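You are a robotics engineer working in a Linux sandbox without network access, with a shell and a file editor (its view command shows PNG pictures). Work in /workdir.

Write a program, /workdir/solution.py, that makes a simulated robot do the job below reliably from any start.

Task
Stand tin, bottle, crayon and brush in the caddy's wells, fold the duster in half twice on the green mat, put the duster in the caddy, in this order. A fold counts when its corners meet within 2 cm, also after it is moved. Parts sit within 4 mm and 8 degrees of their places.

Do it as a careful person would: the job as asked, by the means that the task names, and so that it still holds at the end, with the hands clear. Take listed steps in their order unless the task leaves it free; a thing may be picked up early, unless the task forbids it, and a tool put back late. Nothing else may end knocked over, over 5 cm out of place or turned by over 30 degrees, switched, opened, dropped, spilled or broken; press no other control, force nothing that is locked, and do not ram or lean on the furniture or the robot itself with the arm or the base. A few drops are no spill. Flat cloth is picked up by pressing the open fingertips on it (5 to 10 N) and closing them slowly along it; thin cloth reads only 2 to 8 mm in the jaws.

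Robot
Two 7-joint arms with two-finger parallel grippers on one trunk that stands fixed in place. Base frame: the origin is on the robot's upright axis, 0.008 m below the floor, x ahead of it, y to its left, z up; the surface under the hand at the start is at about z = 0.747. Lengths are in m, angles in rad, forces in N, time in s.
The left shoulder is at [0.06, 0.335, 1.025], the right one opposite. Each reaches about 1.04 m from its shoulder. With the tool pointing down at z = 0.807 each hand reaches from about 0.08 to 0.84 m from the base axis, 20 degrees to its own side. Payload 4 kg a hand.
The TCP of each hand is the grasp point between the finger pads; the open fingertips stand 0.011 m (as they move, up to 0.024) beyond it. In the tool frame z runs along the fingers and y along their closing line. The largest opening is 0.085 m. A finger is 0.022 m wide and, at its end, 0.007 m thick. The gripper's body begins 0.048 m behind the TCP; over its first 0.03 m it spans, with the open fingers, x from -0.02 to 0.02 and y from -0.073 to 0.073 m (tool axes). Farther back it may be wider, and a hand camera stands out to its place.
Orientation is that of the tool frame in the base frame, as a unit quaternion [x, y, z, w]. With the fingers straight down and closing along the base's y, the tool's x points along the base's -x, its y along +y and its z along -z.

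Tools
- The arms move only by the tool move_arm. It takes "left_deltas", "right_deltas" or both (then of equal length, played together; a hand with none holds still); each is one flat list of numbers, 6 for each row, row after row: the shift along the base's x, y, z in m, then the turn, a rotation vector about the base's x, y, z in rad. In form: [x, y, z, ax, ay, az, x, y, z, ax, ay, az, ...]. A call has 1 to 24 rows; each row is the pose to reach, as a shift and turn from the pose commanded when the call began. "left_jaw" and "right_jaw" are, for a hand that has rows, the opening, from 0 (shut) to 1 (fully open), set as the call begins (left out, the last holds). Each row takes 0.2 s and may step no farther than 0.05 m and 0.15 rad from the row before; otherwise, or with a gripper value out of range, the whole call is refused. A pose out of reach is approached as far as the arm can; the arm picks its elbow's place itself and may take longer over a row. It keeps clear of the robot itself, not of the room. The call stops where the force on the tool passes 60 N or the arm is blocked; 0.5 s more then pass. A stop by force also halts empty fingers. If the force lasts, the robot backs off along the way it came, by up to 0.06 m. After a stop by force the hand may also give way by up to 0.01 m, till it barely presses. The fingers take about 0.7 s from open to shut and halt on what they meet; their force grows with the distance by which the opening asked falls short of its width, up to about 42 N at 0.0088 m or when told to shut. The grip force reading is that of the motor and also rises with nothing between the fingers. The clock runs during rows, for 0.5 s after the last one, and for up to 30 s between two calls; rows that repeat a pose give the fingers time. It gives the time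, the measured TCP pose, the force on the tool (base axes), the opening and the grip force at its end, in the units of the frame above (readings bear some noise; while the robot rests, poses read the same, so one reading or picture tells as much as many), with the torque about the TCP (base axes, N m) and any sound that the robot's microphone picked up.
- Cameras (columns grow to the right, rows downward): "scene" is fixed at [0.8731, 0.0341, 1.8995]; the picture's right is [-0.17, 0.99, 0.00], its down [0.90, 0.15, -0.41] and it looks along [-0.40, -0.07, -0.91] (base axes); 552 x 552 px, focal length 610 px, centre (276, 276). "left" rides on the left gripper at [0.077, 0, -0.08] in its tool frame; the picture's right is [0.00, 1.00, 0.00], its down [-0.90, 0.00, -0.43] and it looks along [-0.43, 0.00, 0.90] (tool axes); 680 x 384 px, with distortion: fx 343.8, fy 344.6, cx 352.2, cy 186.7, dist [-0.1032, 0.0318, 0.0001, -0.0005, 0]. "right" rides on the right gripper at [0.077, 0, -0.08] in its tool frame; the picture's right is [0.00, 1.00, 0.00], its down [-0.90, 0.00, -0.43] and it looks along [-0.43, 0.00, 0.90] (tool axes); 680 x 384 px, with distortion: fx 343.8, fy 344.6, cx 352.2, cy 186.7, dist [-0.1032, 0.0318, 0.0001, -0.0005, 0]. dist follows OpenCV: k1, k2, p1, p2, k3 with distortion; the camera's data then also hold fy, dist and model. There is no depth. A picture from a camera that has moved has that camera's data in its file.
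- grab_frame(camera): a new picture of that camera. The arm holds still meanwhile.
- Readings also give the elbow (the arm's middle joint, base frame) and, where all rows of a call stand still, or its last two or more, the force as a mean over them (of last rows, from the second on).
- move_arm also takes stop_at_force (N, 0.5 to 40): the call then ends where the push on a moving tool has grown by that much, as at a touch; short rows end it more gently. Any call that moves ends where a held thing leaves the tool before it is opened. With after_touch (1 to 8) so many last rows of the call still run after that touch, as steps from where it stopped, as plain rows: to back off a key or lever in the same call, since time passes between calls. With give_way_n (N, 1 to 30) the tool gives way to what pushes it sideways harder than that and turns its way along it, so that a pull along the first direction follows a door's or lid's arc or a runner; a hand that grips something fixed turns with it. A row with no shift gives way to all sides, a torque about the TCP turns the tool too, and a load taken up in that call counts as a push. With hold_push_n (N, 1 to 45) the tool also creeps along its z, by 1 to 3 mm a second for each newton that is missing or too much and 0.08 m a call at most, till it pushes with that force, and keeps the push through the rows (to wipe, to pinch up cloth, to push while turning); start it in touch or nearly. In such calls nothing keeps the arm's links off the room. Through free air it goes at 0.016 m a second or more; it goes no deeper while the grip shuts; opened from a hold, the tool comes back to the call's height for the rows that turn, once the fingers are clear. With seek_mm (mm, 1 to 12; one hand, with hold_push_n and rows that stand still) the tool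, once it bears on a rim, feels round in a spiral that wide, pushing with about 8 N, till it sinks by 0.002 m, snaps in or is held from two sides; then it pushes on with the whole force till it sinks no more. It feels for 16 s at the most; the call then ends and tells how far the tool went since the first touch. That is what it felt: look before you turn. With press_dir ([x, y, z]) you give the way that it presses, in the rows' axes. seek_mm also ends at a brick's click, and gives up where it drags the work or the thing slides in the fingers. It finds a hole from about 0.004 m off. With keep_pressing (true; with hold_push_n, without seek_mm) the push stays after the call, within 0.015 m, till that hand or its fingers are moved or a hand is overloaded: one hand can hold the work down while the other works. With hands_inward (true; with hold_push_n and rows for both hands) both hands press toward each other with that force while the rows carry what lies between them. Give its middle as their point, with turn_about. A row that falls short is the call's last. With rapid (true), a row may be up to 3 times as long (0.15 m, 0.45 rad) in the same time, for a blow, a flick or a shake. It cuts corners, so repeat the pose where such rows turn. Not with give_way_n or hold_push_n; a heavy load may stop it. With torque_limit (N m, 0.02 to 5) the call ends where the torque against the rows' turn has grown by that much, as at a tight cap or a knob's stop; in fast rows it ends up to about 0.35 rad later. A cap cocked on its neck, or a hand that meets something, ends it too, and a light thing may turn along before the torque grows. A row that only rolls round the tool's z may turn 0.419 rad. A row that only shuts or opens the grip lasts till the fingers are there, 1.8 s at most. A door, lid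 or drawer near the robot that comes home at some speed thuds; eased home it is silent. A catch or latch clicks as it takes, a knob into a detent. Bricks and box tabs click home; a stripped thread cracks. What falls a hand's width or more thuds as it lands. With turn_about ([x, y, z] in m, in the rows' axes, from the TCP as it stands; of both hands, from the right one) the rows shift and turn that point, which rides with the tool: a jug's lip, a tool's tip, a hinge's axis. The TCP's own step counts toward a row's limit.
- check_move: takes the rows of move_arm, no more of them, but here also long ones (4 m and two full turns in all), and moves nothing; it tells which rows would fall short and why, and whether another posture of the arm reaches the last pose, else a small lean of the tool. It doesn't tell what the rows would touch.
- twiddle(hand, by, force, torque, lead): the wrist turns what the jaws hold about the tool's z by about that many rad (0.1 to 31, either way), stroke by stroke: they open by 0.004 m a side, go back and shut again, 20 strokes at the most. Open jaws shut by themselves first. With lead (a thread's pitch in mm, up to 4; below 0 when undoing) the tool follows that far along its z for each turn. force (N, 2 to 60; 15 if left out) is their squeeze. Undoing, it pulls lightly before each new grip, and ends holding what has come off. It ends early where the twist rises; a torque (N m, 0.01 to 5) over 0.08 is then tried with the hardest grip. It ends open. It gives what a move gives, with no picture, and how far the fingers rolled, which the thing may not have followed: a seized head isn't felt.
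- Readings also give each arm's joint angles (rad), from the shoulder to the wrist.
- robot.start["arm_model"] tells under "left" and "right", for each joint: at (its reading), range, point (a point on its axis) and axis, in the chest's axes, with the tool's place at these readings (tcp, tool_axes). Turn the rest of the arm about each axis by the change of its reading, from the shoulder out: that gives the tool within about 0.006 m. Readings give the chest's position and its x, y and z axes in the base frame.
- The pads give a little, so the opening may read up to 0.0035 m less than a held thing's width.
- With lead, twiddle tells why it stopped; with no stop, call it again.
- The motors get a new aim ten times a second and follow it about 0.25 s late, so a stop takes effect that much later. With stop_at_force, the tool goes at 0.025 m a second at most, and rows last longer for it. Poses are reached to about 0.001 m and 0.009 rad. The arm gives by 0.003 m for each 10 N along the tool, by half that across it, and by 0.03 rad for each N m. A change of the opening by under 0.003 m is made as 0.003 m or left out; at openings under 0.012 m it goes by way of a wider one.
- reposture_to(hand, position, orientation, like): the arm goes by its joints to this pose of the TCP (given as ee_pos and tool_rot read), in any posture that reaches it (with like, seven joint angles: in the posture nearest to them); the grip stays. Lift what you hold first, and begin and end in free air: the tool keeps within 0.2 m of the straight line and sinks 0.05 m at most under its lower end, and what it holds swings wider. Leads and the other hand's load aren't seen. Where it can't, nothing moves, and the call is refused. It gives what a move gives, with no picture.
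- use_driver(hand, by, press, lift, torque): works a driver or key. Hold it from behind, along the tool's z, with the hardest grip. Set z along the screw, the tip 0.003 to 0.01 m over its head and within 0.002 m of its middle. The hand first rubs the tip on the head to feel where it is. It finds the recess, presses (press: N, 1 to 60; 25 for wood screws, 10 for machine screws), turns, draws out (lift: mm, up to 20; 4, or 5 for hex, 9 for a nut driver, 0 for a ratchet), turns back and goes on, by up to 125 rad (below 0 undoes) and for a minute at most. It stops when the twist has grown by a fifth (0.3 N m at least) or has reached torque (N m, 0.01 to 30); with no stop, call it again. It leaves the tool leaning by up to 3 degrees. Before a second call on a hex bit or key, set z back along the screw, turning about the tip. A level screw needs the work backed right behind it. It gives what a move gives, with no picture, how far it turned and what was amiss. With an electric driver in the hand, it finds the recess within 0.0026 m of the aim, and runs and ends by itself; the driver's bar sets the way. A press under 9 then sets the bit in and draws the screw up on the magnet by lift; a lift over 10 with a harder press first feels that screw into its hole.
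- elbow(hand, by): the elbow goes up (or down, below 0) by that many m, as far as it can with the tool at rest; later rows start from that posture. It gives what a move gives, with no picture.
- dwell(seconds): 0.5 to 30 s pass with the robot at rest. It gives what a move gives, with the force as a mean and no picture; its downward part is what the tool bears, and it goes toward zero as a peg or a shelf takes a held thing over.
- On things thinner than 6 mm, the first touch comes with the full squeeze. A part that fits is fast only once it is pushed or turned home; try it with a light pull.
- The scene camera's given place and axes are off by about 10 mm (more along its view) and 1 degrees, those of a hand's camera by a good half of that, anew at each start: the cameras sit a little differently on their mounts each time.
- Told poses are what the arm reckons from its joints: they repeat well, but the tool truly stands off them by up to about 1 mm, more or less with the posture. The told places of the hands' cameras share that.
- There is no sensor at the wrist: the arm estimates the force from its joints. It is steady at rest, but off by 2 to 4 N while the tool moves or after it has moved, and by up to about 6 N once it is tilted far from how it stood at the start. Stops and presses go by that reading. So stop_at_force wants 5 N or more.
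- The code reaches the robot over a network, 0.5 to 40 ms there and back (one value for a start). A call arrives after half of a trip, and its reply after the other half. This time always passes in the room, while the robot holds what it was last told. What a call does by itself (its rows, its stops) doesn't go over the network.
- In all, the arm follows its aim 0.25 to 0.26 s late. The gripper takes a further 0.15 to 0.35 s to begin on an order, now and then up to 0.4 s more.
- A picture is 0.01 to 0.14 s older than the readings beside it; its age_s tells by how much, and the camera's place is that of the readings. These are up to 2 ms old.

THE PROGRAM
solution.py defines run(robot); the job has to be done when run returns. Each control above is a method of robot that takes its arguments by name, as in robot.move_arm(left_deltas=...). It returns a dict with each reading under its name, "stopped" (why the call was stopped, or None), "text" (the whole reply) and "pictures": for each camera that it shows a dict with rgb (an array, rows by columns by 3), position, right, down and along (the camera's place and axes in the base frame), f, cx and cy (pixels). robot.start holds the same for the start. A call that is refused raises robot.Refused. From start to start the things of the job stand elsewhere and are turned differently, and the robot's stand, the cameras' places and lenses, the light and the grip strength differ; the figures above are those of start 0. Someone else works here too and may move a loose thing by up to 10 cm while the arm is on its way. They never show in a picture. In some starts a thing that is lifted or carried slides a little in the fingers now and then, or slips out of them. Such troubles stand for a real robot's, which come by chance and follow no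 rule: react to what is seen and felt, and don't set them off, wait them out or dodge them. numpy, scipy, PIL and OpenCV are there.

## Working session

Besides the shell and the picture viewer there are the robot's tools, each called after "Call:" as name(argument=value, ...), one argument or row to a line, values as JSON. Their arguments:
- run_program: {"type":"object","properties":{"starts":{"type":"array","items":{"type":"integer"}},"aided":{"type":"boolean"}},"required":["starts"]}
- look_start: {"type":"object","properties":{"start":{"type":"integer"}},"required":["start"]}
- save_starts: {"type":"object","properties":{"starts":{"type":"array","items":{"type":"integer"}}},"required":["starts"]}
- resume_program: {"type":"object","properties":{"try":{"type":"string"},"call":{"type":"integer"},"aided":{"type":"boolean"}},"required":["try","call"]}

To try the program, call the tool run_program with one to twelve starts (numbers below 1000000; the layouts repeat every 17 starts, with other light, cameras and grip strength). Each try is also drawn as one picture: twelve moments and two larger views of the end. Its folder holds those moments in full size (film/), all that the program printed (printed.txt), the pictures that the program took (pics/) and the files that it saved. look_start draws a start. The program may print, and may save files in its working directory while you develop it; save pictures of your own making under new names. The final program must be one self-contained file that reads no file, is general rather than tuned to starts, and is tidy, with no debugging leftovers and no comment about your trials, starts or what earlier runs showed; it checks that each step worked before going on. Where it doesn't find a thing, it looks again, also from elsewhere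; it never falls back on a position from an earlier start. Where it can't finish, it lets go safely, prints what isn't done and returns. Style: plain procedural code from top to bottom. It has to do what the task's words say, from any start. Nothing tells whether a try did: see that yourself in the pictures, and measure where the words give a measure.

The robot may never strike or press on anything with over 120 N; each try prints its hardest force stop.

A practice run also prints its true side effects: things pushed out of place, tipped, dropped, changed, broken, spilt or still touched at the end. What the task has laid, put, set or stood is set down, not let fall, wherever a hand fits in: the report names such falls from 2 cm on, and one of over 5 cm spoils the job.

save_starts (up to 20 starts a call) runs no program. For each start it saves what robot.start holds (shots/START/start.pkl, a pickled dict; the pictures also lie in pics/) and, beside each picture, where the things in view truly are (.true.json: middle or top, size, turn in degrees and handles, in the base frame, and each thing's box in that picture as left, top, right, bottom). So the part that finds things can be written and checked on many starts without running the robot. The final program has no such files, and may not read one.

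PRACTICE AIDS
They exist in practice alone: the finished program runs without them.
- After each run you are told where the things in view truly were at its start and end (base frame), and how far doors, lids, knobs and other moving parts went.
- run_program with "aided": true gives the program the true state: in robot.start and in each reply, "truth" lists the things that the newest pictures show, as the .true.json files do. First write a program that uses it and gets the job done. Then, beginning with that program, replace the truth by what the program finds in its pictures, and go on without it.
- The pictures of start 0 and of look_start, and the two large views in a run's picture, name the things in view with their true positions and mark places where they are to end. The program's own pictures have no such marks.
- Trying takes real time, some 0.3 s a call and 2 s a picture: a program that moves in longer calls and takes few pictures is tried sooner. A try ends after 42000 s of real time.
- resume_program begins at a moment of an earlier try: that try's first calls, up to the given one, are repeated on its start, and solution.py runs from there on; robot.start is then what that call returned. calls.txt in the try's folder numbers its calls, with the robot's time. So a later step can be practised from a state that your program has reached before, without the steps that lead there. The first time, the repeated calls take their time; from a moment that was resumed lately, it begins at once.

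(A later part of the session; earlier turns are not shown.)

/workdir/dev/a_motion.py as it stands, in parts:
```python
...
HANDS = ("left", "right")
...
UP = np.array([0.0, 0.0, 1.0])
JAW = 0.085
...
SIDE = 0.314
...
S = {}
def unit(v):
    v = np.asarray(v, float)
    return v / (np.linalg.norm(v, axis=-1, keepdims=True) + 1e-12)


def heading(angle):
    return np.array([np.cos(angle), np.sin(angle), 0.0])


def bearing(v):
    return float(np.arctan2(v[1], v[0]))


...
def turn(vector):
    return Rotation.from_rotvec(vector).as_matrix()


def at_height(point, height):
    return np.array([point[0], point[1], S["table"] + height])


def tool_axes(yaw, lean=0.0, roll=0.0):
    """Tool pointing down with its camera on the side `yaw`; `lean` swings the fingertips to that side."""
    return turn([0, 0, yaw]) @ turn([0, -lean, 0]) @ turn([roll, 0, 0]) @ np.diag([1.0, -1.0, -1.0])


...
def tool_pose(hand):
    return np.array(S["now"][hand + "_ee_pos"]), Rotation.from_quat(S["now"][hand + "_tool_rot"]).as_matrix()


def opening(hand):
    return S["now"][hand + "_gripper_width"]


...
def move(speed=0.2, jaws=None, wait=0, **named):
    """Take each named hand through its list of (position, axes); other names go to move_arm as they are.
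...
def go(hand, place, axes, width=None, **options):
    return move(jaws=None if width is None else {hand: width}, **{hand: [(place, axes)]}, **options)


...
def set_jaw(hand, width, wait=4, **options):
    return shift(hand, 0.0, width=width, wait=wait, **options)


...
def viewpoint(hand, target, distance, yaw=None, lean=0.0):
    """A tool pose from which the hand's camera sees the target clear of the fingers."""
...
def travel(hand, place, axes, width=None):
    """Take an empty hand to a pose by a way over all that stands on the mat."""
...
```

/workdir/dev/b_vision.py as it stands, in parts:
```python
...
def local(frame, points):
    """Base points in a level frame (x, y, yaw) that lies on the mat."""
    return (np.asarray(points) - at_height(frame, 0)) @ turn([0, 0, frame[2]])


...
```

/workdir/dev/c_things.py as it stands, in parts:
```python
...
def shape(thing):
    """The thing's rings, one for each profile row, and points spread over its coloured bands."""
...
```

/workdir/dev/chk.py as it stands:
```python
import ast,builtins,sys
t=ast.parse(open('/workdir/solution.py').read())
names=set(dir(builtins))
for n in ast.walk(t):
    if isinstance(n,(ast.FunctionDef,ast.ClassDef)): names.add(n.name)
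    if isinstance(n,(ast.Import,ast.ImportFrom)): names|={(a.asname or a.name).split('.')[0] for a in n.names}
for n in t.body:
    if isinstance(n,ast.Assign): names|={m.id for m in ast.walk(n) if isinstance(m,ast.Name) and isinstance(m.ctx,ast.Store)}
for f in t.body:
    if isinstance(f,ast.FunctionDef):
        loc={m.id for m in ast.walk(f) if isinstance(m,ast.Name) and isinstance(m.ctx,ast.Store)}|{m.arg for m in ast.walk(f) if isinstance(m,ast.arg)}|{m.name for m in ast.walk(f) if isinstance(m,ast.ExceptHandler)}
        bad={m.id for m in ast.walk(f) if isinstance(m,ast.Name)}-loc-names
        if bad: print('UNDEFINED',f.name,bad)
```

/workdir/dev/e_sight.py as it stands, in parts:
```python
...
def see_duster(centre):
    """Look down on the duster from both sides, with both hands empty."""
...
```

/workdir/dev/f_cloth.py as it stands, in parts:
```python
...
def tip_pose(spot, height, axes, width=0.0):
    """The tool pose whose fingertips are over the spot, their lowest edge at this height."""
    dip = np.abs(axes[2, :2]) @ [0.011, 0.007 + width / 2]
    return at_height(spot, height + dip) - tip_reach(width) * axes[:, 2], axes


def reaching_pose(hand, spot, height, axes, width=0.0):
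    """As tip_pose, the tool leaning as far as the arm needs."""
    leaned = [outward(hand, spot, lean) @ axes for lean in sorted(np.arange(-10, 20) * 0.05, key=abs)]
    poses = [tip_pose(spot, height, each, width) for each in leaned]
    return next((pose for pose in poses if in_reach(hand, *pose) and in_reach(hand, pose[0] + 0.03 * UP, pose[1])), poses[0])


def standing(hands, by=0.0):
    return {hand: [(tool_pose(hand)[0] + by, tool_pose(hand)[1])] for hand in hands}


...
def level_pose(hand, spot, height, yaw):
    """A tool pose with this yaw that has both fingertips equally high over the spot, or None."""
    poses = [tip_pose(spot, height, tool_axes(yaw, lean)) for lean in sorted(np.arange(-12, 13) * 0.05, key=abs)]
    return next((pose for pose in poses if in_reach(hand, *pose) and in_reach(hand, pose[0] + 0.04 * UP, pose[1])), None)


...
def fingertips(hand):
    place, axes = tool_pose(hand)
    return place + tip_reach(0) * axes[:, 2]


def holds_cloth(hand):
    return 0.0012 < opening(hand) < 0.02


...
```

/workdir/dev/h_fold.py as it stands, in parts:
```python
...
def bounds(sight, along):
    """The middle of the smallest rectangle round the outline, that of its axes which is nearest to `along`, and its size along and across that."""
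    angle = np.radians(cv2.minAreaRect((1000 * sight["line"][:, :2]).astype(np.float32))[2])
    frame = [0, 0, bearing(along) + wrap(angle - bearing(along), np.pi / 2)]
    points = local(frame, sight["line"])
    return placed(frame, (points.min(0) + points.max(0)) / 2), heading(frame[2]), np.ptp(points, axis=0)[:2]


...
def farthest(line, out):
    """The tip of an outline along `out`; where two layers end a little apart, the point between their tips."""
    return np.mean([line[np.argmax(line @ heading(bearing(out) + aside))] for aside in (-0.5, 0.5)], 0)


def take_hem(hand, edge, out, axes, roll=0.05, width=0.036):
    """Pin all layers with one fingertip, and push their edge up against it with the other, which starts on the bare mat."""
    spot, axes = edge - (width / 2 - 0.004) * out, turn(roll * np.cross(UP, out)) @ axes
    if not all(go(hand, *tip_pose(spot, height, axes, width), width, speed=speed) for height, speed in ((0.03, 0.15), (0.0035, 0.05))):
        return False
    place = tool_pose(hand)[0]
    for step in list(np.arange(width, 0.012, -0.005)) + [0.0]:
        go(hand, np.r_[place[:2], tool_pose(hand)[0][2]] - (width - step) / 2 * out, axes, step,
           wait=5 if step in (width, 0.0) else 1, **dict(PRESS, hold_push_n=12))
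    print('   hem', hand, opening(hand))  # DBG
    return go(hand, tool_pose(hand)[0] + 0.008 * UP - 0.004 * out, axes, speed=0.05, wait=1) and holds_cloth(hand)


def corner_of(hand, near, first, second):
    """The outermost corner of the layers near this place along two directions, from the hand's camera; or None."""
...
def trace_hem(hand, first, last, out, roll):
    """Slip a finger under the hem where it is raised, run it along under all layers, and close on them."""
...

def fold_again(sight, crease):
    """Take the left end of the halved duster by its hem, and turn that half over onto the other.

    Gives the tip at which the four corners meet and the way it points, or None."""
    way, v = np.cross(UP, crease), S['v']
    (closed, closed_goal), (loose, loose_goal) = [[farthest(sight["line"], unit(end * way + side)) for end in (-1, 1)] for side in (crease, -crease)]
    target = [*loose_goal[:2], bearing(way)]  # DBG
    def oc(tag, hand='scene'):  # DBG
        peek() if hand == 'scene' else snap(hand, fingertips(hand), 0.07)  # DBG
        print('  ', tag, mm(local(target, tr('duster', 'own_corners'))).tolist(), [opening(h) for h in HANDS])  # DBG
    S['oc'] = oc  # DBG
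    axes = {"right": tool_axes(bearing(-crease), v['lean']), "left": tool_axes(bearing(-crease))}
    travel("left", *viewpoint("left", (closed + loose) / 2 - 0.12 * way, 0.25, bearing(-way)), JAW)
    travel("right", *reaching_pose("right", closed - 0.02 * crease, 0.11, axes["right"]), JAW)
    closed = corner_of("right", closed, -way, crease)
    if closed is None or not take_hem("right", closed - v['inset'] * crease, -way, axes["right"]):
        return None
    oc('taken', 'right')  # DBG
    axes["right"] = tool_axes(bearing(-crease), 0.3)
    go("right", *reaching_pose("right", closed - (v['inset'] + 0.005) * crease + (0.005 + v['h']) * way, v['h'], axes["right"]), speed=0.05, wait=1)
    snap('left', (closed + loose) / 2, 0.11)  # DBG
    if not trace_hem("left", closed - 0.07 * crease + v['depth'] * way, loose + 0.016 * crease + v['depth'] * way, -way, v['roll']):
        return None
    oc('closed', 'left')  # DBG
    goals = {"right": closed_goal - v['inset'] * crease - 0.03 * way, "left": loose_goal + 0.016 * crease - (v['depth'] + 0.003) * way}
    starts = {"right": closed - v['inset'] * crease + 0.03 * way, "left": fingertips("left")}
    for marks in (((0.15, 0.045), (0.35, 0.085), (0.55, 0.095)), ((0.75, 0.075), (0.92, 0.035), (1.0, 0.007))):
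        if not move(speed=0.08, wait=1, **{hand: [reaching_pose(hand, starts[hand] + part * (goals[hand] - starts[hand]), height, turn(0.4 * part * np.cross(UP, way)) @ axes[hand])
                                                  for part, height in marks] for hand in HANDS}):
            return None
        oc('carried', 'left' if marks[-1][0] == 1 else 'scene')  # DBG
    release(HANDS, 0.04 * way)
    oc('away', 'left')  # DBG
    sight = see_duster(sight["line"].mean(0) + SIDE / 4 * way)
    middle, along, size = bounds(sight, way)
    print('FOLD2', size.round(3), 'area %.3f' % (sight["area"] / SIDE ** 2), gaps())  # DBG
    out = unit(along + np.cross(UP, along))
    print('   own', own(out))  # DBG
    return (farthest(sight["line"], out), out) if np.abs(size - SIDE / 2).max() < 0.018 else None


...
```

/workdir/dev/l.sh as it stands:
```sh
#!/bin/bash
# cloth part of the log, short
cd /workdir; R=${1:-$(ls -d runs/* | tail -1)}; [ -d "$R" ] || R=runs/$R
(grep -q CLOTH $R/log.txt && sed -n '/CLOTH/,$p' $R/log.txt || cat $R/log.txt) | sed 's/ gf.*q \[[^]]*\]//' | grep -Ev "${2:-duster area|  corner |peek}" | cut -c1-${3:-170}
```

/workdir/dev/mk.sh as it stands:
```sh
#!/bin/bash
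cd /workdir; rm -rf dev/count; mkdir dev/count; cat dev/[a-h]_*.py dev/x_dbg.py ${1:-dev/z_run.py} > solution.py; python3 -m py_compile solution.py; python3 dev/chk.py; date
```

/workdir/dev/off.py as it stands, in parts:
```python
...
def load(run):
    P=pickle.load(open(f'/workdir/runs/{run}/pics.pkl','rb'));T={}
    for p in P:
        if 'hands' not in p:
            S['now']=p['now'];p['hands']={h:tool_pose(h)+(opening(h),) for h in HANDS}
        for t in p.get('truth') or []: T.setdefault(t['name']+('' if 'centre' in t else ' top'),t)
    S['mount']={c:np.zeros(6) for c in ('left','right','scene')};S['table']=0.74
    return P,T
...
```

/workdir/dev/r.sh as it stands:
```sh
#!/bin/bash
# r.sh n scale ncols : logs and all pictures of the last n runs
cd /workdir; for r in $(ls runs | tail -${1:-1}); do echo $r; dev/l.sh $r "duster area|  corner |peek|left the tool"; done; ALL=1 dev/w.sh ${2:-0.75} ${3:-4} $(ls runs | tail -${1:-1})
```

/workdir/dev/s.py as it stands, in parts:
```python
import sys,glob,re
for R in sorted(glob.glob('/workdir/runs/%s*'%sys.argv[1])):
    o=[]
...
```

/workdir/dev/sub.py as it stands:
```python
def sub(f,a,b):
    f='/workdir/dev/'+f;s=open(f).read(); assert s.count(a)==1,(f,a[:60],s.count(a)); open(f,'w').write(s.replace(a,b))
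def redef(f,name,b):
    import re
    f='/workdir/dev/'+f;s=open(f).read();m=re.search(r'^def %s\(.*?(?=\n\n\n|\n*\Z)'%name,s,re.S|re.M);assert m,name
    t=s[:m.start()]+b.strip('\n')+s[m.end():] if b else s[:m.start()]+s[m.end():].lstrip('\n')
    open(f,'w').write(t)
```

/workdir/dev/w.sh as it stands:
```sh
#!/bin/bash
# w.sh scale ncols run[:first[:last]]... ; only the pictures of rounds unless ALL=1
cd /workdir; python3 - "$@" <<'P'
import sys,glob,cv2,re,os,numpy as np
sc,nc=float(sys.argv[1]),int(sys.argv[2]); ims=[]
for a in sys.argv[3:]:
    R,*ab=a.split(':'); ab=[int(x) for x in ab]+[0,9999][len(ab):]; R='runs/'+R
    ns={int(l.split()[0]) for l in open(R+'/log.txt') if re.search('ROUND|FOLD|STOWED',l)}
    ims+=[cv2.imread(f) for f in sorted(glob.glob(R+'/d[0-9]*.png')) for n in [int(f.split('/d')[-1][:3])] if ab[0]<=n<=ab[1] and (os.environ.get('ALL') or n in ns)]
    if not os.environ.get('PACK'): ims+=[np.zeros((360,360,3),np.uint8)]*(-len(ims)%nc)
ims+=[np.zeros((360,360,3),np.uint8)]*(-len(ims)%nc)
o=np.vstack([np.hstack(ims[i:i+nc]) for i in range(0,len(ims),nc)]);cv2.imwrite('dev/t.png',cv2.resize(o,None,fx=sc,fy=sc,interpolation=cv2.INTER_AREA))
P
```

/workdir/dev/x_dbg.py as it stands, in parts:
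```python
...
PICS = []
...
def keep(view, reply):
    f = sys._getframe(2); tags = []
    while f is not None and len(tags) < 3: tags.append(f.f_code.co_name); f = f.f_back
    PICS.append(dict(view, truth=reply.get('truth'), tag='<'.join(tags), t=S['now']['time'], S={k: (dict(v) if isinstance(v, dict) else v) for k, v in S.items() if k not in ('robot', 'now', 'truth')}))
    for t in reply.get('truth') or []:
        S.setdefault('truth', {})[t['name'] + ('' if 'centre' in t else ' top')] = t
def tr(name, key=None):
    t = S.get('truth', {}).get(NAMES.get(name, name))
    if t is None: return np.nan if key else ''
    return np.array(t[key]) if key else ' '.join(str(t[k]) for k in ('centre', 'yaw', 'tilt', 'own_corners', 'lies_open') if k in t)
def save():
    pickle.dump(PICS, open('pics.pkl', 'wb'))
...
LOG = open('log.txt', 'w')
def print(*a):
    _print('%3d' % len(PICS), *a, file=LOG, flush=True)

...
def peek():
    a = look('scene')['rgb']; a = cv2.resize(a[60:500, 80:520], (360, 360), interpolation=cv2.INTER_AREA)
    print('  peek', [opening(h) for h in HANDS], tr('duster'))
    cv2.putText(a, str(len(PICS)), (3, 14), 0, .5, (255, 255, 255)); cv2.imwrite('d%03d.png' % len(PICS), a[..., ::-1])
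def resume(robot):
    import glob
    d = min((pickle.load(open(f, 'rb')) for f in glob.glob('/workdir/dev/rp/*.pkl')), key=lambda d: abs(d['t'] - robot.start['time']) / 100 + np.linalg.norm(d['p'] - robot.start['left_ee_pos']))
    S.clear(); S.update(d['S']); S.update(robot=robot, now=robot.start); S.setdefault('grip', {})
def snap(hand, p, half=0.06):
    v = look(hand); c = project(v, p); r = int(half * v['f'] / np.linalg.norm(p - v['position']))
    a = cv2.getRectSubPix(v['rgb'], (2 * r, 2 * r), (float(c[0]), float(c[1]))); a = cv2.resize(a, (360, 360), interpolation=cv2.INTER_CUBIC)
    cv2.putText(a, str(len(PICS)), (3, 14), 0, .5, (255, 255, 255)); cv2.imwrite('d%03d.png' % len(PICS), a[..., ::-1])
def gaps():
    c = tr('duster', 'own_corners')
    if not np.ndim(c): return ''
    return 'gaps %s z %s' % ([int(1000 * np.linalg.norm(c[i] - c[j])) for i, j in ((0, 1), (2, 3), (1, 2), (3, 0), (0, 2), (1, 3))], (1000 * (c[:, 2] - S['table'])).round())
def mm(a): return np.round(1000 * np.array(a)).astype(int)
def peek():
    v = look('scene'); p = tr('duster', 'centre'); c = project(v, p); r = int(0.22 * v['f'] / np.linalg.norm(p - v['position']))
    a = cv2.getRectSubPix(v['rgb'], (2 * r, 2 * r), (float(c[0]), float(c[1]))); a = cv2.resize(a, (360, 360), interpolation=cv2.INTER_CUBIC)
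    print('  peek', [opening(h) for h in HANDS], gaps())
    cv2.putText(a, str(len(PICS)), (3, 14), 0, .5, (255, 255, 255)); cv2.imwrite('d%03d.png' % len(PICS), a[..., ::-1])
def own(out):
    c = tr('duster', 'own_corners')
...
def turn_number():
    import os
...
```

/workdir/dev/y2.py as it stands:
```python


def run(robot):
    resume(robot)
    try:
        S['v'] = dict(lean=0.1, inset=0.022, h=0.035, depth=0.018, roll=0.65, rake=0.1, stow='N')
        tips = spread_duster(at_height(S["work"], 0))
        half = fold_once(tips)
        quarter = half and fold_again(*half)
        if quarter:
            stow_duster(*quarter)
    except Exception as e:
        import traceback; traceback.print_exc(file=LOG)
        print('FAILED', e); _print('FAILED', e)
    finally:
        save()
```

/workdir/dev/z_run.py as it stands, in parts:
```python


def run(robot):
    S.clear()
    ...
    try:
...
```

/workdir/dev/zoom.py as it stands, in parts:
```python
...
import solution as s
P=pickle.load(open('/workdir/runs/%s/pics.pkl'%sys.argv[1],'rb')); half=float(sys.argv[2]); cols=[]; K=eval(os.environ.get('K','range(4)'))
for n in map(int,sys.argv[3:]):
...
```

View /workdir/dev/t.png

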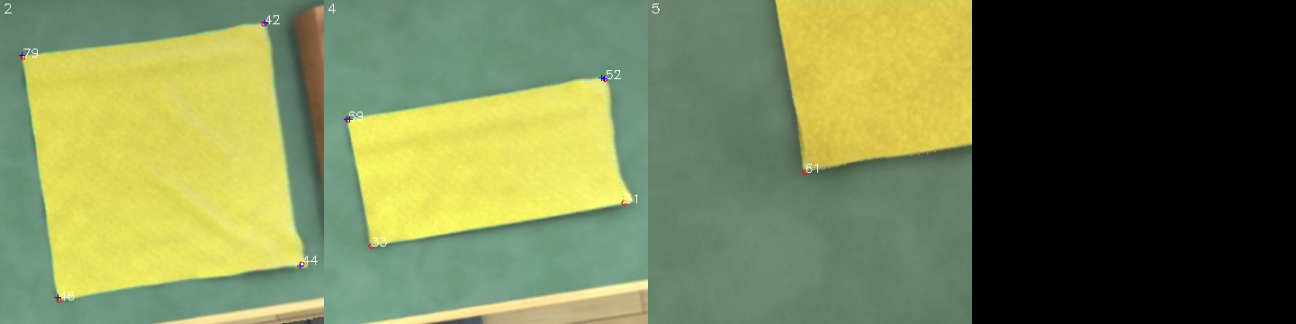

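```bash
cd /workdir/dev; cat > /tmp/p.py <<'E'
import sys; sys.path.insert(0,'/workdir/dev')
from sub import *
sub('x_dbg.py',"('robot', 'now', 'truth')","('robot', 'now', 'truth', 'oc')")
sub('h_fold.py','''    return go(hand, tool_pose(hand)[0] + 0.008 * UP - 0.004 * out, axes, speed=0.05, wait=1) and holds_cloth(hand)''','''    go(hand, tool_pose(hand)[0] + 0.008 * UP, axes, speed=0.05, wait=1)
    return holds_cloth(hand)''')
redef('h_fold.py','fold_again','''
def fold_again(sight, crease):
    """Take the left end of the halved duster by its hem, and turn that half over onto the other.

    Gives the tip at which the four corners meet and the way it points, or None."""
    way, v = np.cross(UP, crease), S['v']
    (closed, closed_goal), (loose, loose_goal) = [[farthest(sight["line"], unit(end * way + side)) for end in (-1, 1)] for side in (crease, -crease)]
    target = [*loose_goal[:2], bearing(way)]  # DBG
    def oc(tag, hand='scene'):  # DBG
        peek() if hand == 'scene' else snap(hand, fingertips(hand), 0.07)  # DBG
        print('  ', tag, mm(local(target, tr('duster', 'own_corners'))).tolist(), [opening(h) for h in HANDS])  # DBG
    S['oc'] = oc  # DBG

    def axes(hand, angle):
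        if hand == "left":
            return turn(v['roll'] * np.cos(angle) * np.cross(way, UP)) @ tool_axes(bearing(-crease))
        return turn(v['lean'] * np.cross(UP, crease)) @ tool_axes(bearing(-way) - angle)

    travel("left", *viewpoint("left", (closed + loose) / 2 - 0.14 * way - 0.03 * crease, 0.28, bearing(-way)), JAW)
    level = level_pose("right", closed + 0.018 * way, 0.0, bearing(-way))
    travel("right", *reaching_pose("right", closed + 0.02 * way, 0.11, level[1]), JAW)
    closed = corner_of("right", closed, -way, crease)
    if closed is None or not take_hem("right", closed + 0.018 * way, crease, level[1], 0.03, v['width']):
        return None
    oc('taken', 'right')  # DBG
    starts = {"right": closed + 0.018 * way - v['inset'] * crease, "left": loose + 0.016 * crease + v['depth'] * way}
    go("right", *reaching_pose("right", starts["right"] + v['ahead'] * way - 0.005 * crease, v['h'], axes("right", 0.7)), speed=0.05, wait=1)
    snap('left', (closed + loose) / 2, 0.11)  # DBG
    if not trace_hem("left", closed - 0.07 * crease + v['depth'] * way, starts["left"], -way, v['roll']):
        return None
    oc('closed', 'left')  # DBG
    goals = {"right": closed_goal - v['inset'] * crease - 0.02 * way, "left": loose_goal + 0.016 * crease - (v['depth'] + 0.003) * way}
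    for marks in (((0.15, 0.045, 1.0), (0.35, 0.085, 1.4), (0.55, 0.095, 1.9)), ((0.75, 0.075, 2.4), (0.92, 0.035, 2.85), (1.0, 0.006, 3.14))):
        if not move(speed=0.08, wait=1, **{hand: [reaching_pose(hand, starts[hand] + part * (goals[hand] - starts[hand]), height, axes(hand, angle))
                                                  for part, height, angle in marks] for hand in HANDS}):
            return None
        oc('carried', 'left' if marks[-1][0] == 1 else 'scene')  # DBG
    move(jaws=dict.fromkeys(HANDS, 0.016), wait=4, **standing(HANDS, 0.004 * UP))
    move(speed=0.06, **{hand: [(tool_pose(hand)[0] + 0.035 * out + lift * UP, tool_pose(hand)[1]) for lift in (0.003, 0.05)]
                        for hand, out in (("left", way), ("right", crease))})
    oc('away', 'left')  # DBG
    sight = see_duster(sight["line"].mean(0) + SIDE / 4 * way)
    middle, along, size = bounds(sight, way)
    print('FOLD2', size.round(3), 'area %.3f' % (sight["area"] / SIDE ** 2), gaps())  # DBG
    out = unit(along + np.cross(UP, along))
    print('   own', own(out))  # DBG
    return (farthest(sight["line"], out), out) if np.abs(size - SIDE / 2).max() < 0.018 else None
''')
sub('y2.py',"lean=0.1, inset=0.022, h=0.035,","lean=0.65, width=0.03, inset=0.022, h=0.035, ahead=0.025,")
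E
python3 /tmp/p.py && ./mk.sh dev/y2.py
```

```text
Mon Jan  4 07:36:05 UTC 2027
```

Call:
resume_program(
  try="031_start2",
  call=194,
  aided=true,
)

```text
start 2: the program ran to its end; ended at 431 s after 45 calls; force stops 0; side effects: care cloth is still touched; picture: runs/061_start2/film.png
truly, at the start (base frame, m): caddy middle [0.625, -0.274, 0.75], turned -80.0 degrees; wax tin middle [0.49, -0.112, 0.752], turned 163.0 degrees; oil bottle middle [0.617, -0.022, 0.777], turned 168.0 degrees; filler crayon middle [0.589, -0.128, 0.77], turned 173.0 degrees; buffing brush middle [0.561, 0.058, 0.754], turned 101.0 degrees; duster middle [0.52, 0.252, 0.756], its own corners [[0.632, 0.278, 0.738], [0.528, 0.262, 0.738], [0.391, 0.161, 0.738], [0.537, 0.309, 0.74]], 26% lying open; green mat top [0.706, 0.01, 0.737], turned 99.0 degrees; caddy top [0.592, -0.279, 0.742], turned 100.0 degrees; drawer pull middle [0.526, -0.569, 0.758], turned -81.0 degrees; short divider middle [0.719, -0.509, 0.753], turned -81.0 degrees
truly, at the end (base frame, m): caddy middle [0.625, -0.274, 0.75], turned -80.0 degrees; wax tin middle [0.725, -0.176, 0.764], turned 146.0 degrees; oil bottle middle [0.735, -0.236, 0.789], turned -166.0 degrees; filler crayon middle [0.744, -0.289, 0.782], turned 51.0 degrees; buffing brush middle [0.753, -0.344, 0.766], turned 10.0 degrees; duster middle [0.524, 0.114, 0.742], its own corners [[0.564, 0.283, 0.738], [0.564, 0.279, 0.738], [0.616, -0.032, 0.739], [0.622, -0.023, 0.738]], 46% lying open; green mat top [0.706, 0.01, 0.737], turned 99.0 degrees; caddy top [0.593, -0.28, 0.742], turned 100.0 degrees; scrap tray middle [0.419, 0.462, 0.748], turned -81.0 degrees
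```

```bash
cd /workdir; dev/r.sh 1 0.9 4
```

```text
061_start2
  2 ROUND 0 364.4 area 0.98 1111 h [ 0  6  4 -1] depth [2 4 2 5] [312 315 314 311] [445 441]
  2    pinched {'left': ([0.55, 0.153], 0.0021), 'right': ([0.585, -0.088], 0.0021)}
  4 FOLD1 [0.159 0.323] area 0.494 gaps [8, 10, 316, 316, 324, 309] z [1. 1. 2. 1.]
  5    hem right 0.0081
  5   !short [0.443 0.241 0.77 ] 407.6 right [0.4428, 0.2387, 0.7623] F [-1.3, 0.7, 2.6] w 0.0057 
  6    taken [[-318, 7, 1], [-311, 2, 1], [5, -2, 2], [-3, 5, 1]] [0.0852, 0.0057]
  8    under [[-317, -15, 2], [-310, -6, 1], [5, -2, 2], [-3, 5, 1]] [0.0504, 0.0021]
  9    traced [[-307, 18, 5], [-309, 3, 1], [5, -2, 2], [-3, 5, 1]] [0.0516, 0.0021]
  9   !short [0.552 0.265 0.771] 425.9 left [0.5591, 0.2706, 0.7719] F [3.8, -1.6, 3.0] w 0.0201 
```

View /workdir/dev/t.png

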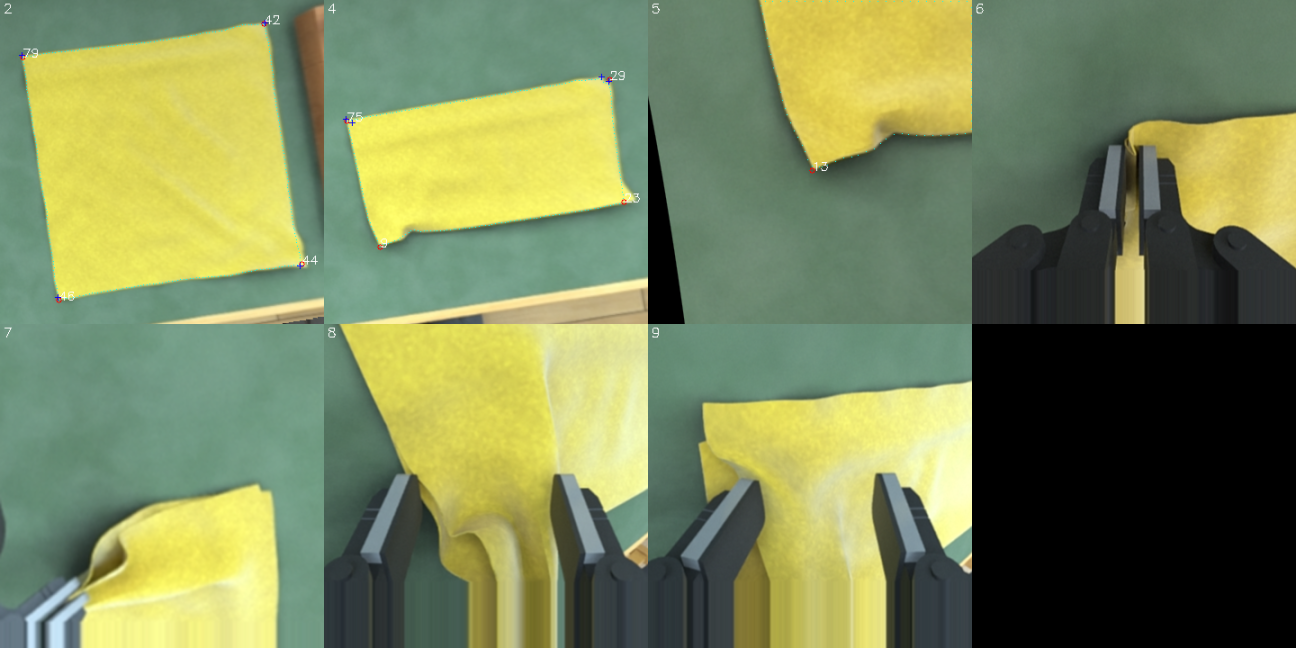

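```bash
cd /workdir; cat dev/s.py; tail -22 runs/061_start2/moves.txt | cut -c1-150; cat > dev/full.py <<'E'
import sys,pickle,cv2,numpy as np,os
R=sys.argv[1] if sys.argv[1]!='-' else sorted(os.listdir('/workdir/runs'))[-1]
P=pickle.load(open('/workdir/runs/%s/pics.pkl'%R,'rb'))
ims=[]
for n in sys.argv[2:]:
    a=np.ascontiguousarray(P[int(n)-1]['rgb'][...,::-1]); 
    if a.shape[0]!=384: a=np.pad(cv2.resize(a,(384,384)),((0,0),(0,296),(0,0)))
    cv2.putText(a,n,(3,14),0,.5,(255,255,255)); ims.append(a)
ims+=[np.zeros_like(ims[0])]*(len(ims)%2)
cv2.imwrite('/workdir/dev/t.png',np.vstack([np.hstack(ims[i:i+2]) for i in range(0,len(ims),2)]))
E
python3 dev/full.py - 6 7 8 9
```

```text
import sys,glob,re
for R in sorted(glob.glob('/workdir/runs/%s*'%sys.argv[1])):
    o=[]
    for l in open(R+'/log.txt'):
        if 'CLOTH' in l: o=[]
        elif 'ROUND' in l: o.append(' '+re.search(r'area (\S+)',l).group(1).replace('0.','').replace('1.0','10'))
        elif 'by hem' in l: o.append('O' if 'over' in l else 'H')
        elif 'kite' in l: m=re.search(r'kite \[ *(\d+)',l); o.append('K'+(m.group(1)[:2] if m else '-'))
        elif 'fetch' in l: o.append('F')
        elif 'untuck' in l: o.append('t')
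        elif 'uncurl' in l: o.append('c')
        elif 'CYCLE' in l: o.append(' <%d>\n   '%l.count('True'))
        elif 'FAILED' in l: o.append(' FAILED')
    print(R[18:],''.join(o))
4 396.1 right [0.4256, 0.2288, 0.8708] [0.9, 1.0, -0.3, 0.7, 0.3, 1.4, 0.6] [-1.3, -0.9, 1.6] 0.0852
5 397.8 right [0.4312, 0.239, 0.7914] [0.9, 1.1, -0.3, 0.8, 0.3, 1.2, 0.6] [-0.6, -0.3, 0.7] 0.0303
5 398.9 right [0.4312, 0.2386, 0.7643] [0.9, 1.2, -0.3, 0.8, 0.3, 1.2, 0.6] [-1.0, -0.8, 0.6] 0.0303
5 400.6 right [0.4333, 0.2403, 0.7607] [0.9, 1.2, -0.3, 0.8, 0.3, 1.1, 0.6] [-2.4, -3.4, 11.9] 0.0312
5 402.1 right [0.4344, 0.2404, 0.7613] [0.9, 1.2, -0.3, 0.8, 0.3, 1.2, 0.6] [-1.2, -0.6, 11.8] 0.0261
5 403.5 right [0.4365, 0.2406, 0.7616] [0.9, 1.2, -0.3, 0.8, 0.3, 1.2, 0.6] [0.0, 0.3, 10.4] 0.0207
5 404.9 right [0.4385, 0.2397, 0.7619] [0.9, 1.2, -0.3, 0.8, 0.3, 1.2, 0.6] [0.3, 0.7, 11.9] 0.0153
5 406.7 right [0.4427, 0.2407, 0.7622] [0.9, 1.2, -0.3, 0.7, 0.3, 1.2, 0.6] [-3.8, 0.0, 12.5] 0.0081
5 407.6 right [0.4428, 0.2387, 0.7623] [0.9, 1.2, -0.3, 0.7, 0.3, 1.2, 0.6] [-1.3, 0.7, 2.6] 0.0057
6 410.4 right [0.4376, 0.214, 0.797] [1.4, 1.0, 0.4, 1.5, 0.5, 0.5, -0.7] [0.3, -1.4, 0.2] 0.0021
7 414.4 left [0.4804, 0.2911, 0.8837] [-0.8, 0.6, -0.6, 2.0, -0.5, 0.7, 0.5] [3.8, 0.2, 2.4] 0.0504
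7 416.9 left [0.4891, 0.2407, 0.775] [-0.7, 0.9, -0.7, 2.1, -0.6, 0.3, 0.6] [2.7, -0.2, 0.5] 0.0504
8 419.5 left [0.5515, 0.254, 0.776] [-0.6, 0.9, -0.5, 1.9, -0.6, 0.4, 0.5] [-3.8, -3.6, 4.5] 0.0516
9 420.8 left [0.5518, 0.2543, 0.7755] [-0.6, 0.9, -0.5, 1.8, -0.6, 0.5, 0.5] [-2.9, -2.0, 5.1] 0.0411
9 421.6 left [0.552, 0.2609, 0.7738] [-0.6, 0.9, -0.5, 1.8, -0.5, 0.5, 0.5] [-4.7, -5.3, 4.8] 0.042
9 422.9 left [0.5526, 0.2618, 0.7729] [-0.6, 0.9, -0.5, 1.9, -0.5, 0.4, 0.5] [-3.1, -4.4, 3.7] 0.0324
9 423.6 left [0.5523, 0.2654, 0.7713] [-0.6, 0.9, -0.5, 1.8, -0.5, 0.4, 0.5] [-6.2, -4.6, 4.7] 0.0324
9 425.9 left [0.5591, 0.2706, 0.7719] [-0.6, 0.9, -0.5, 1.8, -0.5, 0.4, 0.5] [3.8, -1.6, 3.0] 0.0201
9 426.6 left [0.5524, 0.2712, 0.7695] [-0.6, 0.9, -0.5, 1.8, -0.5, 0.4, 0.5] [2.0, -0.5, 0.4] 0.0195
9 427.9 left [0.5524, 0.2712, 0.7694] [-0.6, 0.9, -0.5, 1.8, -0.5, 0.4, 0.5] [2.1, -0.6, 0.4] 0.0117
9 428.6 left [0.5517, 0.2737, 0.766] [-0.6, 1.0, -0.5, 1.8, -0.5, 0.4, 0.5] [5.0, 1.0, 2.8] 0.0117
9 430.6 left [0.5516, 0.2738, 0.766] [-0.6, 1.0, -0.5, 1.8, -0.5, 0.4, 0.5] [4.9, 0.8, 2.4] 0.0
```

View /workdir/dev/t.png

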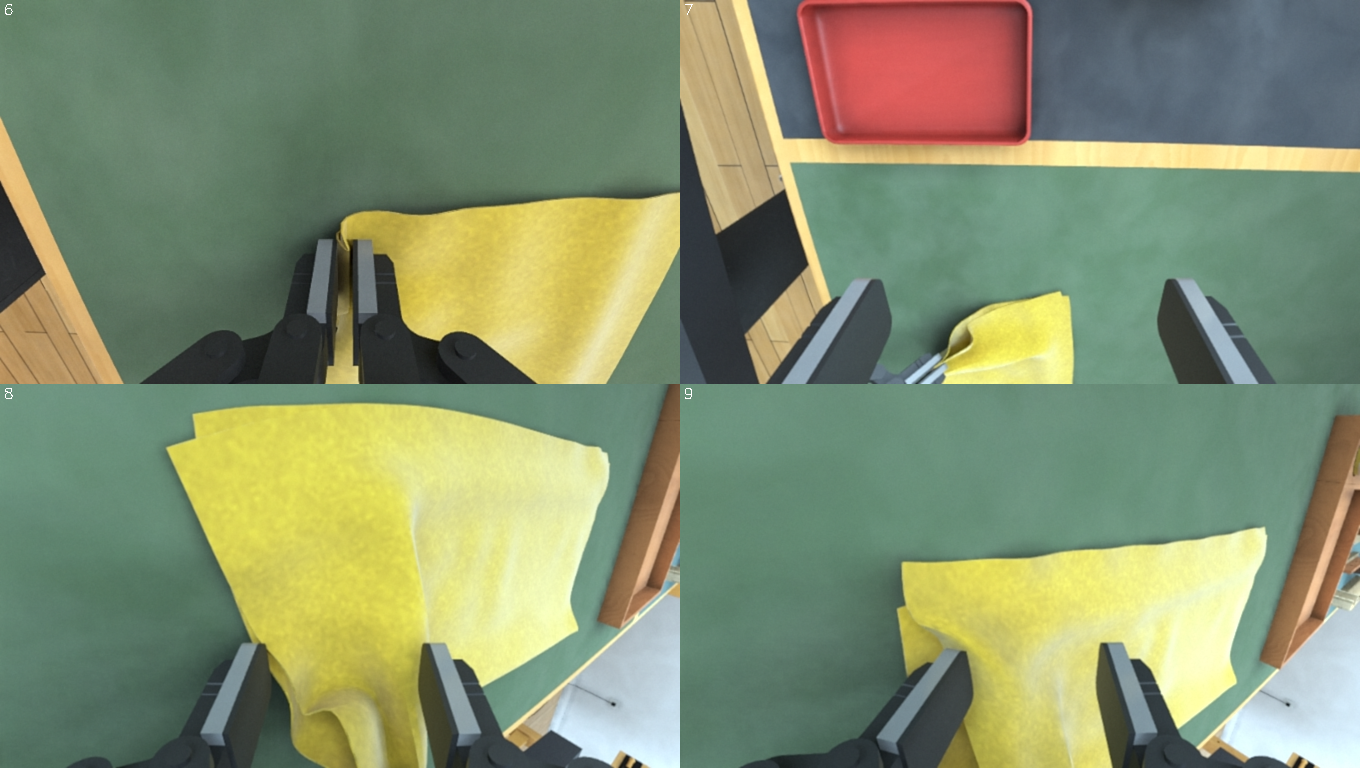

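```bash
cd /workdir/dev; cat > /tmp/p.py <<'E'
import sys; sys.path.insert(0,'/workdir/dev')
from sub import *
redef('h_fold.py','trace_hem','''
def trace_hem(hand, first, corner, along, out, roll):
    """Slip a finger under the hem where it is raised, run it along under all layers, and close on them."""
    v = S['v']
    axes = turn(roll * np.cross(UP, out)) @ tool_axes(bearing(along), v['rake'])

    def pose(spot, height, width):
        return tip_pose(spot - width / 2 * np.cos(roll) * out, height, axes, width)

    if not (travel(hand, *pose(first + 0.09 * out, 0.11, JAW), JAW) and move(speed=0.08, wait=1, **{hand: [
            pose(first + back * out, height, JAW) for back, height in ((0.06, 0.02), (0.04, v['z']), (0, v['z']))]})):
        return False
    S['oc']('under', hand)  # DBG
    corner = corner_of(hand, corner, along, out)
    last = corner - v['end'] * along - v['depth'] * out
    go(hand, *pose((first + last) / 2, v['z'], JAW), speed=0.04, wait=1); S['oc']('half', hand)  # DBG
    if not go(hand, *pose(last, v['z'], JAW), speed=0.04, wait=1):
        return False
    S['oc']('traced', hand)  # DBG
    for width in np.arange(0.072, 0.01, -0.012):
        set_jaw(hand, width, wait=1)
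        go(hand, *pose(last, v['z'] + 0.002, width))
    set_jaw(hand, 0.0)
    return holds_cloth(hand)
''')
sub('h_fold.py','''starts["right"] + v['ahead'] * way - 0.005 * crease, v['h'], axes("right", 0.7))''','''starts["right"] + v['ahead'] * way - v['slack'] * crease, v['h'], axes("right", v['angle']))''')
sub('h_fold.py','''closed - 0.07 * crease + v['depth'] * way, starts["left"], -way, v['roll'])''','''at_height(fingertips("right"), 0) - v['gap'] * crease + v['deep'] * way, loose, -crease, -way, v['roll'])''')
sub('h_fold.py',"""- 0.14 * way - 0.03 * crease, 0.28, bearing(-way)), JAW)""","""- 0.16 * way - 0.03 * crease, 0.28, bearing(-crease)), JAW)""")
E
python3 /tmp/p.py; cat > y8.py <<'E'


def run(robot):
    resume(robot)
    try:
        centre = at_height(S["work"], 0) + [0, 0.09, 0]
        global sketch
        old, sketch = sketch, lambda s, c, h: h > 0.3 and len(PICS) > 3 and old(s, c, h)
        sight = see_duster(centre)
        middle, crease, size = bounds(sight, -heading(bearing(centre + [0.2, 0, 0])))
        S['v'] = dict(lean=0.65, width=0.03, inset=0.022, h=0.065, ahead=0.012, slack=0.02, angle=0.3, gap=0.018, deep=0.0, z=0.002, end=0.014, depth=0.018, roll=0.75, rake=0.0, stow='N')
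        S['v'].update([dict(), dict(ahead=0.0, slack=0.01, angle=0.0, h=0.055, gap=0.02, deep=0.005)][turn_number()])
        print(S['v']); fold_again(sight, crease)
    except Exception as e:
        import traceback; traceback.print_exc(file=LOG)
    finally:
        save()
E
./mk.sh dev/y8.py; grep -n grab ../runs/060_start2/calls.txt | tail -4 | cut -c1-70
```

```text
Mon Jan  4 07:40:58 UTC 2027
197:197 364.4 s grab_frame
210:210 389.2 s grab_frame
211:211 389.3 s grab_frame
214:214 394.7 s grab_frame
```

Call:
resume_program(
  try="060_start2",
  call=212,
  aided=true,
)

```text
start 2: the program ran to its end; ended at 412 s after 14 calls; force stops 0; side effects: care cloth is still touched; picture: runs/062_start2/film.png
truly, at the start (base frame, m): caddy middle [0.625, -0.274, 0.75], turned -80.0 degrees; wax tin middle [0.49, -0.112, 0.752], turned 163.0 degrees; oil bottle middle [0.617, -0.022, 0.777], turned 168.0 degrees; filler crayon middle [0.589, -0.128, 0.77], turned 173.0 degrees; buffing brush middle [0.561, 0.058, 0.754], turned 101.0 degrees; duster middle [0.52, 0.252, 0.756], its own corners [[0.632, 0.278, 0.738], [0.528, 0.262, 0.738], [0.391, 0.161, 0.738], [0.537, 0.309, 0.74]], 26% lying open; green mat top [0.706, 0.01, 0.737], turned 99.0 degrees; caddy top [0.592, -0.279, 0.742], turned 100.0 degrees; drawer pull middle [0.526, -0.569, 0.758], turned -81.0 degrees; short divider middle [0.719, -0.509, 0.753], turned -81.0 degrees
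truly, at the end (base frame, m): caddy middle [0.625, -0.274, 0.75], turned -80.0 degrees; wax tin middle [0.725, -0.176, 0.764], turned 146.0 degrees; oil bottle middle [0.735, -0.236, 0.789], turned -166.0 degrees; filler crayon middle [0.744, -0.289, 0.782], turned 51.0 degrees; buffing brush middle [0.753, -0.344, 0.766], turned 10.0 degrees; duster middle [0.524, 0.121, 0.739], its own corners [[0.568, 0.292, 0.739], [0.572, 0.287, 0.738], [0.619, -0.024, 0.738], [0.621, -0.021, 0.738]], 49% lying open; green mat top [0.706, 0.01, 0.737], turned 99.0 degrees; caddy top [0.593, -0.28, 0.742], turned 100.0 degrees; scrap tray middle [0.419, 0.462, 0.748], turned -81.0 degrees
```

```bash
cd /workdir; dev/r.sh 1 0.9 4
```

```text
062_start2
  2 {'lean': 0.65, 'width': 0.03, 'inset': 0.022, 'h': 0.065, 'ahead': 0.012, 'slack': 0.02, 'angle': 0.3, 'gap': 0.018, 'deep': 0.0, 'z': 0.002, 'end': 0.014, 'depth': 0
  3    hem right 0.0
  3   !short [0.446 0.243 0.77 ] 412.1 right [0.4455, 0.2402, 0.7622] F [0.7, 0.6, 4.2] w 0.0 
Traceback (most recent call last):
  File "<stdin>", line 9, in <module>
    return _nx.concatenate(arrs, 0, dtype=dtype, casting=casting)
           ~~~~~~~~~~~~~~~^^^^^^^^^^^^^^^^^^^^^^^^^^^^^^^^^^^^^^^
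ValueError: need at least one array to concatenate
```

View /workdir/dev/t.png

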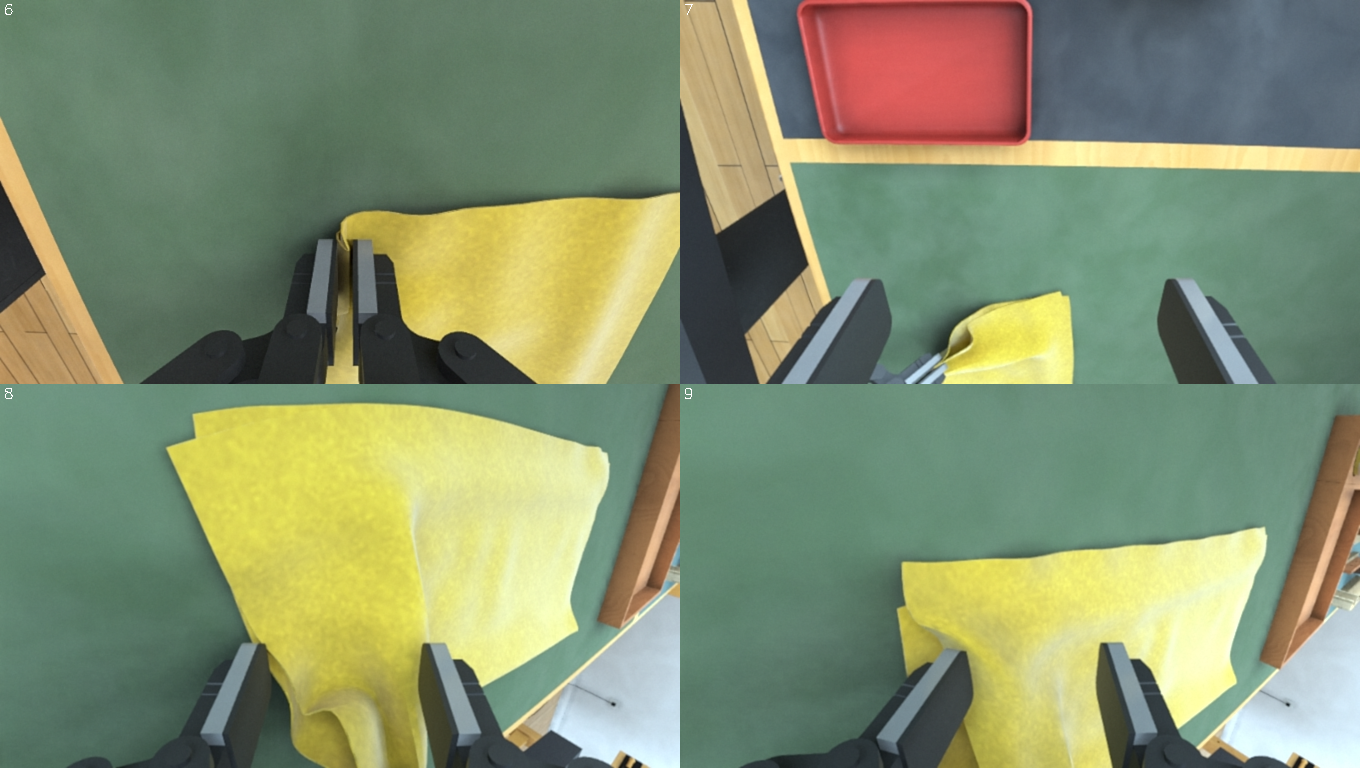

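```bash
cd /workdir/dev; sed -i 's/width=0.03, inset=0.022/width=0.05, inset=0.04/' y8.py; ./mk.sh dev/y8.py
```

```text
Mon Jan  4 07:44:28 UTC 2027
```

Call:
resume_program(
  try="060_start2",
  call=212,
  aided=true,
)

```text
start 2: the program ran to its end; ended at 466 s after 57 calls; force stops 0; side effects: none; picture: runs/063_start2/film.png
truly, at the start (base frame, m): caddy middle [0.625, -0.274, 0.75], turned -80.0 degrees; wax tin middle [0.49, -0.112, 0.752], turned 163.0 degrees; oil bottle middle [0.617, -0.022, 0.777], turned 168.0 degrees; filler crayon middle [0.589, -0.128, 0.77], turned 173.0 degrees; buffing brush middle [0.561, 0.058, 0.754], turned 101.0 degrees; duster middle [0.52, 0.252, 0.756], its own corners [[0.632, 0.278, 0.738], [0.528, 0.262, 0.738], [0.391, 0.161, 0.738], [0.537, 0.309, 0.74]], 26% lying open; green mat top [0.706, 0.01, 0.737], turned 99.0 degrees; caddy top [0.592, -0.279, 0.742], turned 100.0 degrees; drawer pull middle [0.526, -0.569, 0.758], turned -81.0 degrees; short divider middle [0.719, -0.509, 0.753], turned -81.0 degrees
truly, at the end (base frame, m): caddy middle [0.625, -0.274, 0.75], turned -80.0 degrees; wax tin middle [0.725, -0.176, 0.764], turned 146.0 degrees; oil bottle middle [0.735, -0.236, 0.789], turned -166.0 degrees; filler crayon middle [0.744, -0.289, 0.782], turned 51.0 degrees; buffing brush middle [0.753, -0.344, 0.766], turned 10.0 degrees; duster middle [0.53, 0.033, 0.741], its own corners [[0.602, -0.049, 0.738], [0.604, -0.042, 0.739], [0.614, -0.024, 0.738], [0.614, -0.022, 0.738]], 25% lying open; green mat top [0.706, 0.01, 0.737], turned 99.0 degrees; caddy top [0.593, -0.28, 0.742], turned 100.0 degrees
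```

```bash
cd /workdir; dev/r.sh 1 0.9 4
```

```text
063_start2
  2 {'lean': 0.65, 'width': 0.05, 'inset': 0.04, 'h': 0.065, 'ahead': 0.012, 'slack': 0.02, 'angle': 0.3, 'gap': 0.018, 'deep': 0.0, 'z': 0.002, 'end': 0.014, 'depth': 0.
  3    hem right 0.0036
  4    taken [[-319, 1, 2], [-315, 1, 1], [0, -5, 1], [-3, -3, 1]] [0.0852, 0.0036]
  6    under [[-322, -22, 2], [-317, -26, 1], [-4, -9, 1], [-8, -8, 1]] [0.0852, 0.0036]
  8    half [[-324, -15, 5], [-319, -22, 1], [-5, -11, 1], [-9, -9, 1]] [0.0852, 0.0036]
  9    traced [[-316, -9, 24], [-312, -9, 19], [-5, -11, 1], [-9, -9, 1]] [0.0852, 0.0036]
 10    closed [[-311, -9, 29], [-308, -14, 25], [-7, -10, 1], [-10, -8, 1]] [0.0021, 0.0036]
 11    carried [[-140, 4, 116], [-142, -2, 113], [-10, -9, 1], [-14, -8, 1]] [0.0021, 0.0036]
 12    carried [[-12, -3, 35], [-14, -8, 32], [-4, -8, 2], [-7, -7, 2]] [0.0021, 0.0036]
 12   !short [ 0.606 -0.055  0.824] 453.0 left [0.6022, -0.0375, 0.7754] F [1.0, -3.7, 2.5] w 0.0159 ['left hand out of reach, approached as far as the arm can: row 2 (ro
 12   !short [ 0.463 -0.032  0.822] 453.0 right [0.4744, -0.0298, 0.7742] F [-1.3, -1.6, 1.0] w 0.0156 ['left hand out of reach, approached as far as the arm can: row 2 (
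 13    away [[10, -25, 26], [6, -24, 23], [-4, -8, 1], [-6, -8, 1]] [0.0159, 0.0156]
 13   !stop 456.4 left [0.5936, 0.0176, 0.9771] F [2.1, -2.1, 0.9] w 0.0852 ['stops so far: 1', 'stopped in row 9 (left hand): the arm was blocked (hand on the other arm)
 13   !stop 456.4 right [0.4957, -0.0372, 0.9748] F [-5.0, 0.4, -1.3] w 0.0849 ['stops so far: 1', 'stopped in row 9 (left hand): the arm was blocked (hand on the other a
 15 FOLD2 [0.164 0.162] area 0.243 gaps [7, 2, 20, 29, 27, 22] z [1. 2. 1. 1.]
 15    own [[4, -16, 1], [1, -9, 2], [-2, 11, 1], [-3, 13, 1]]
```

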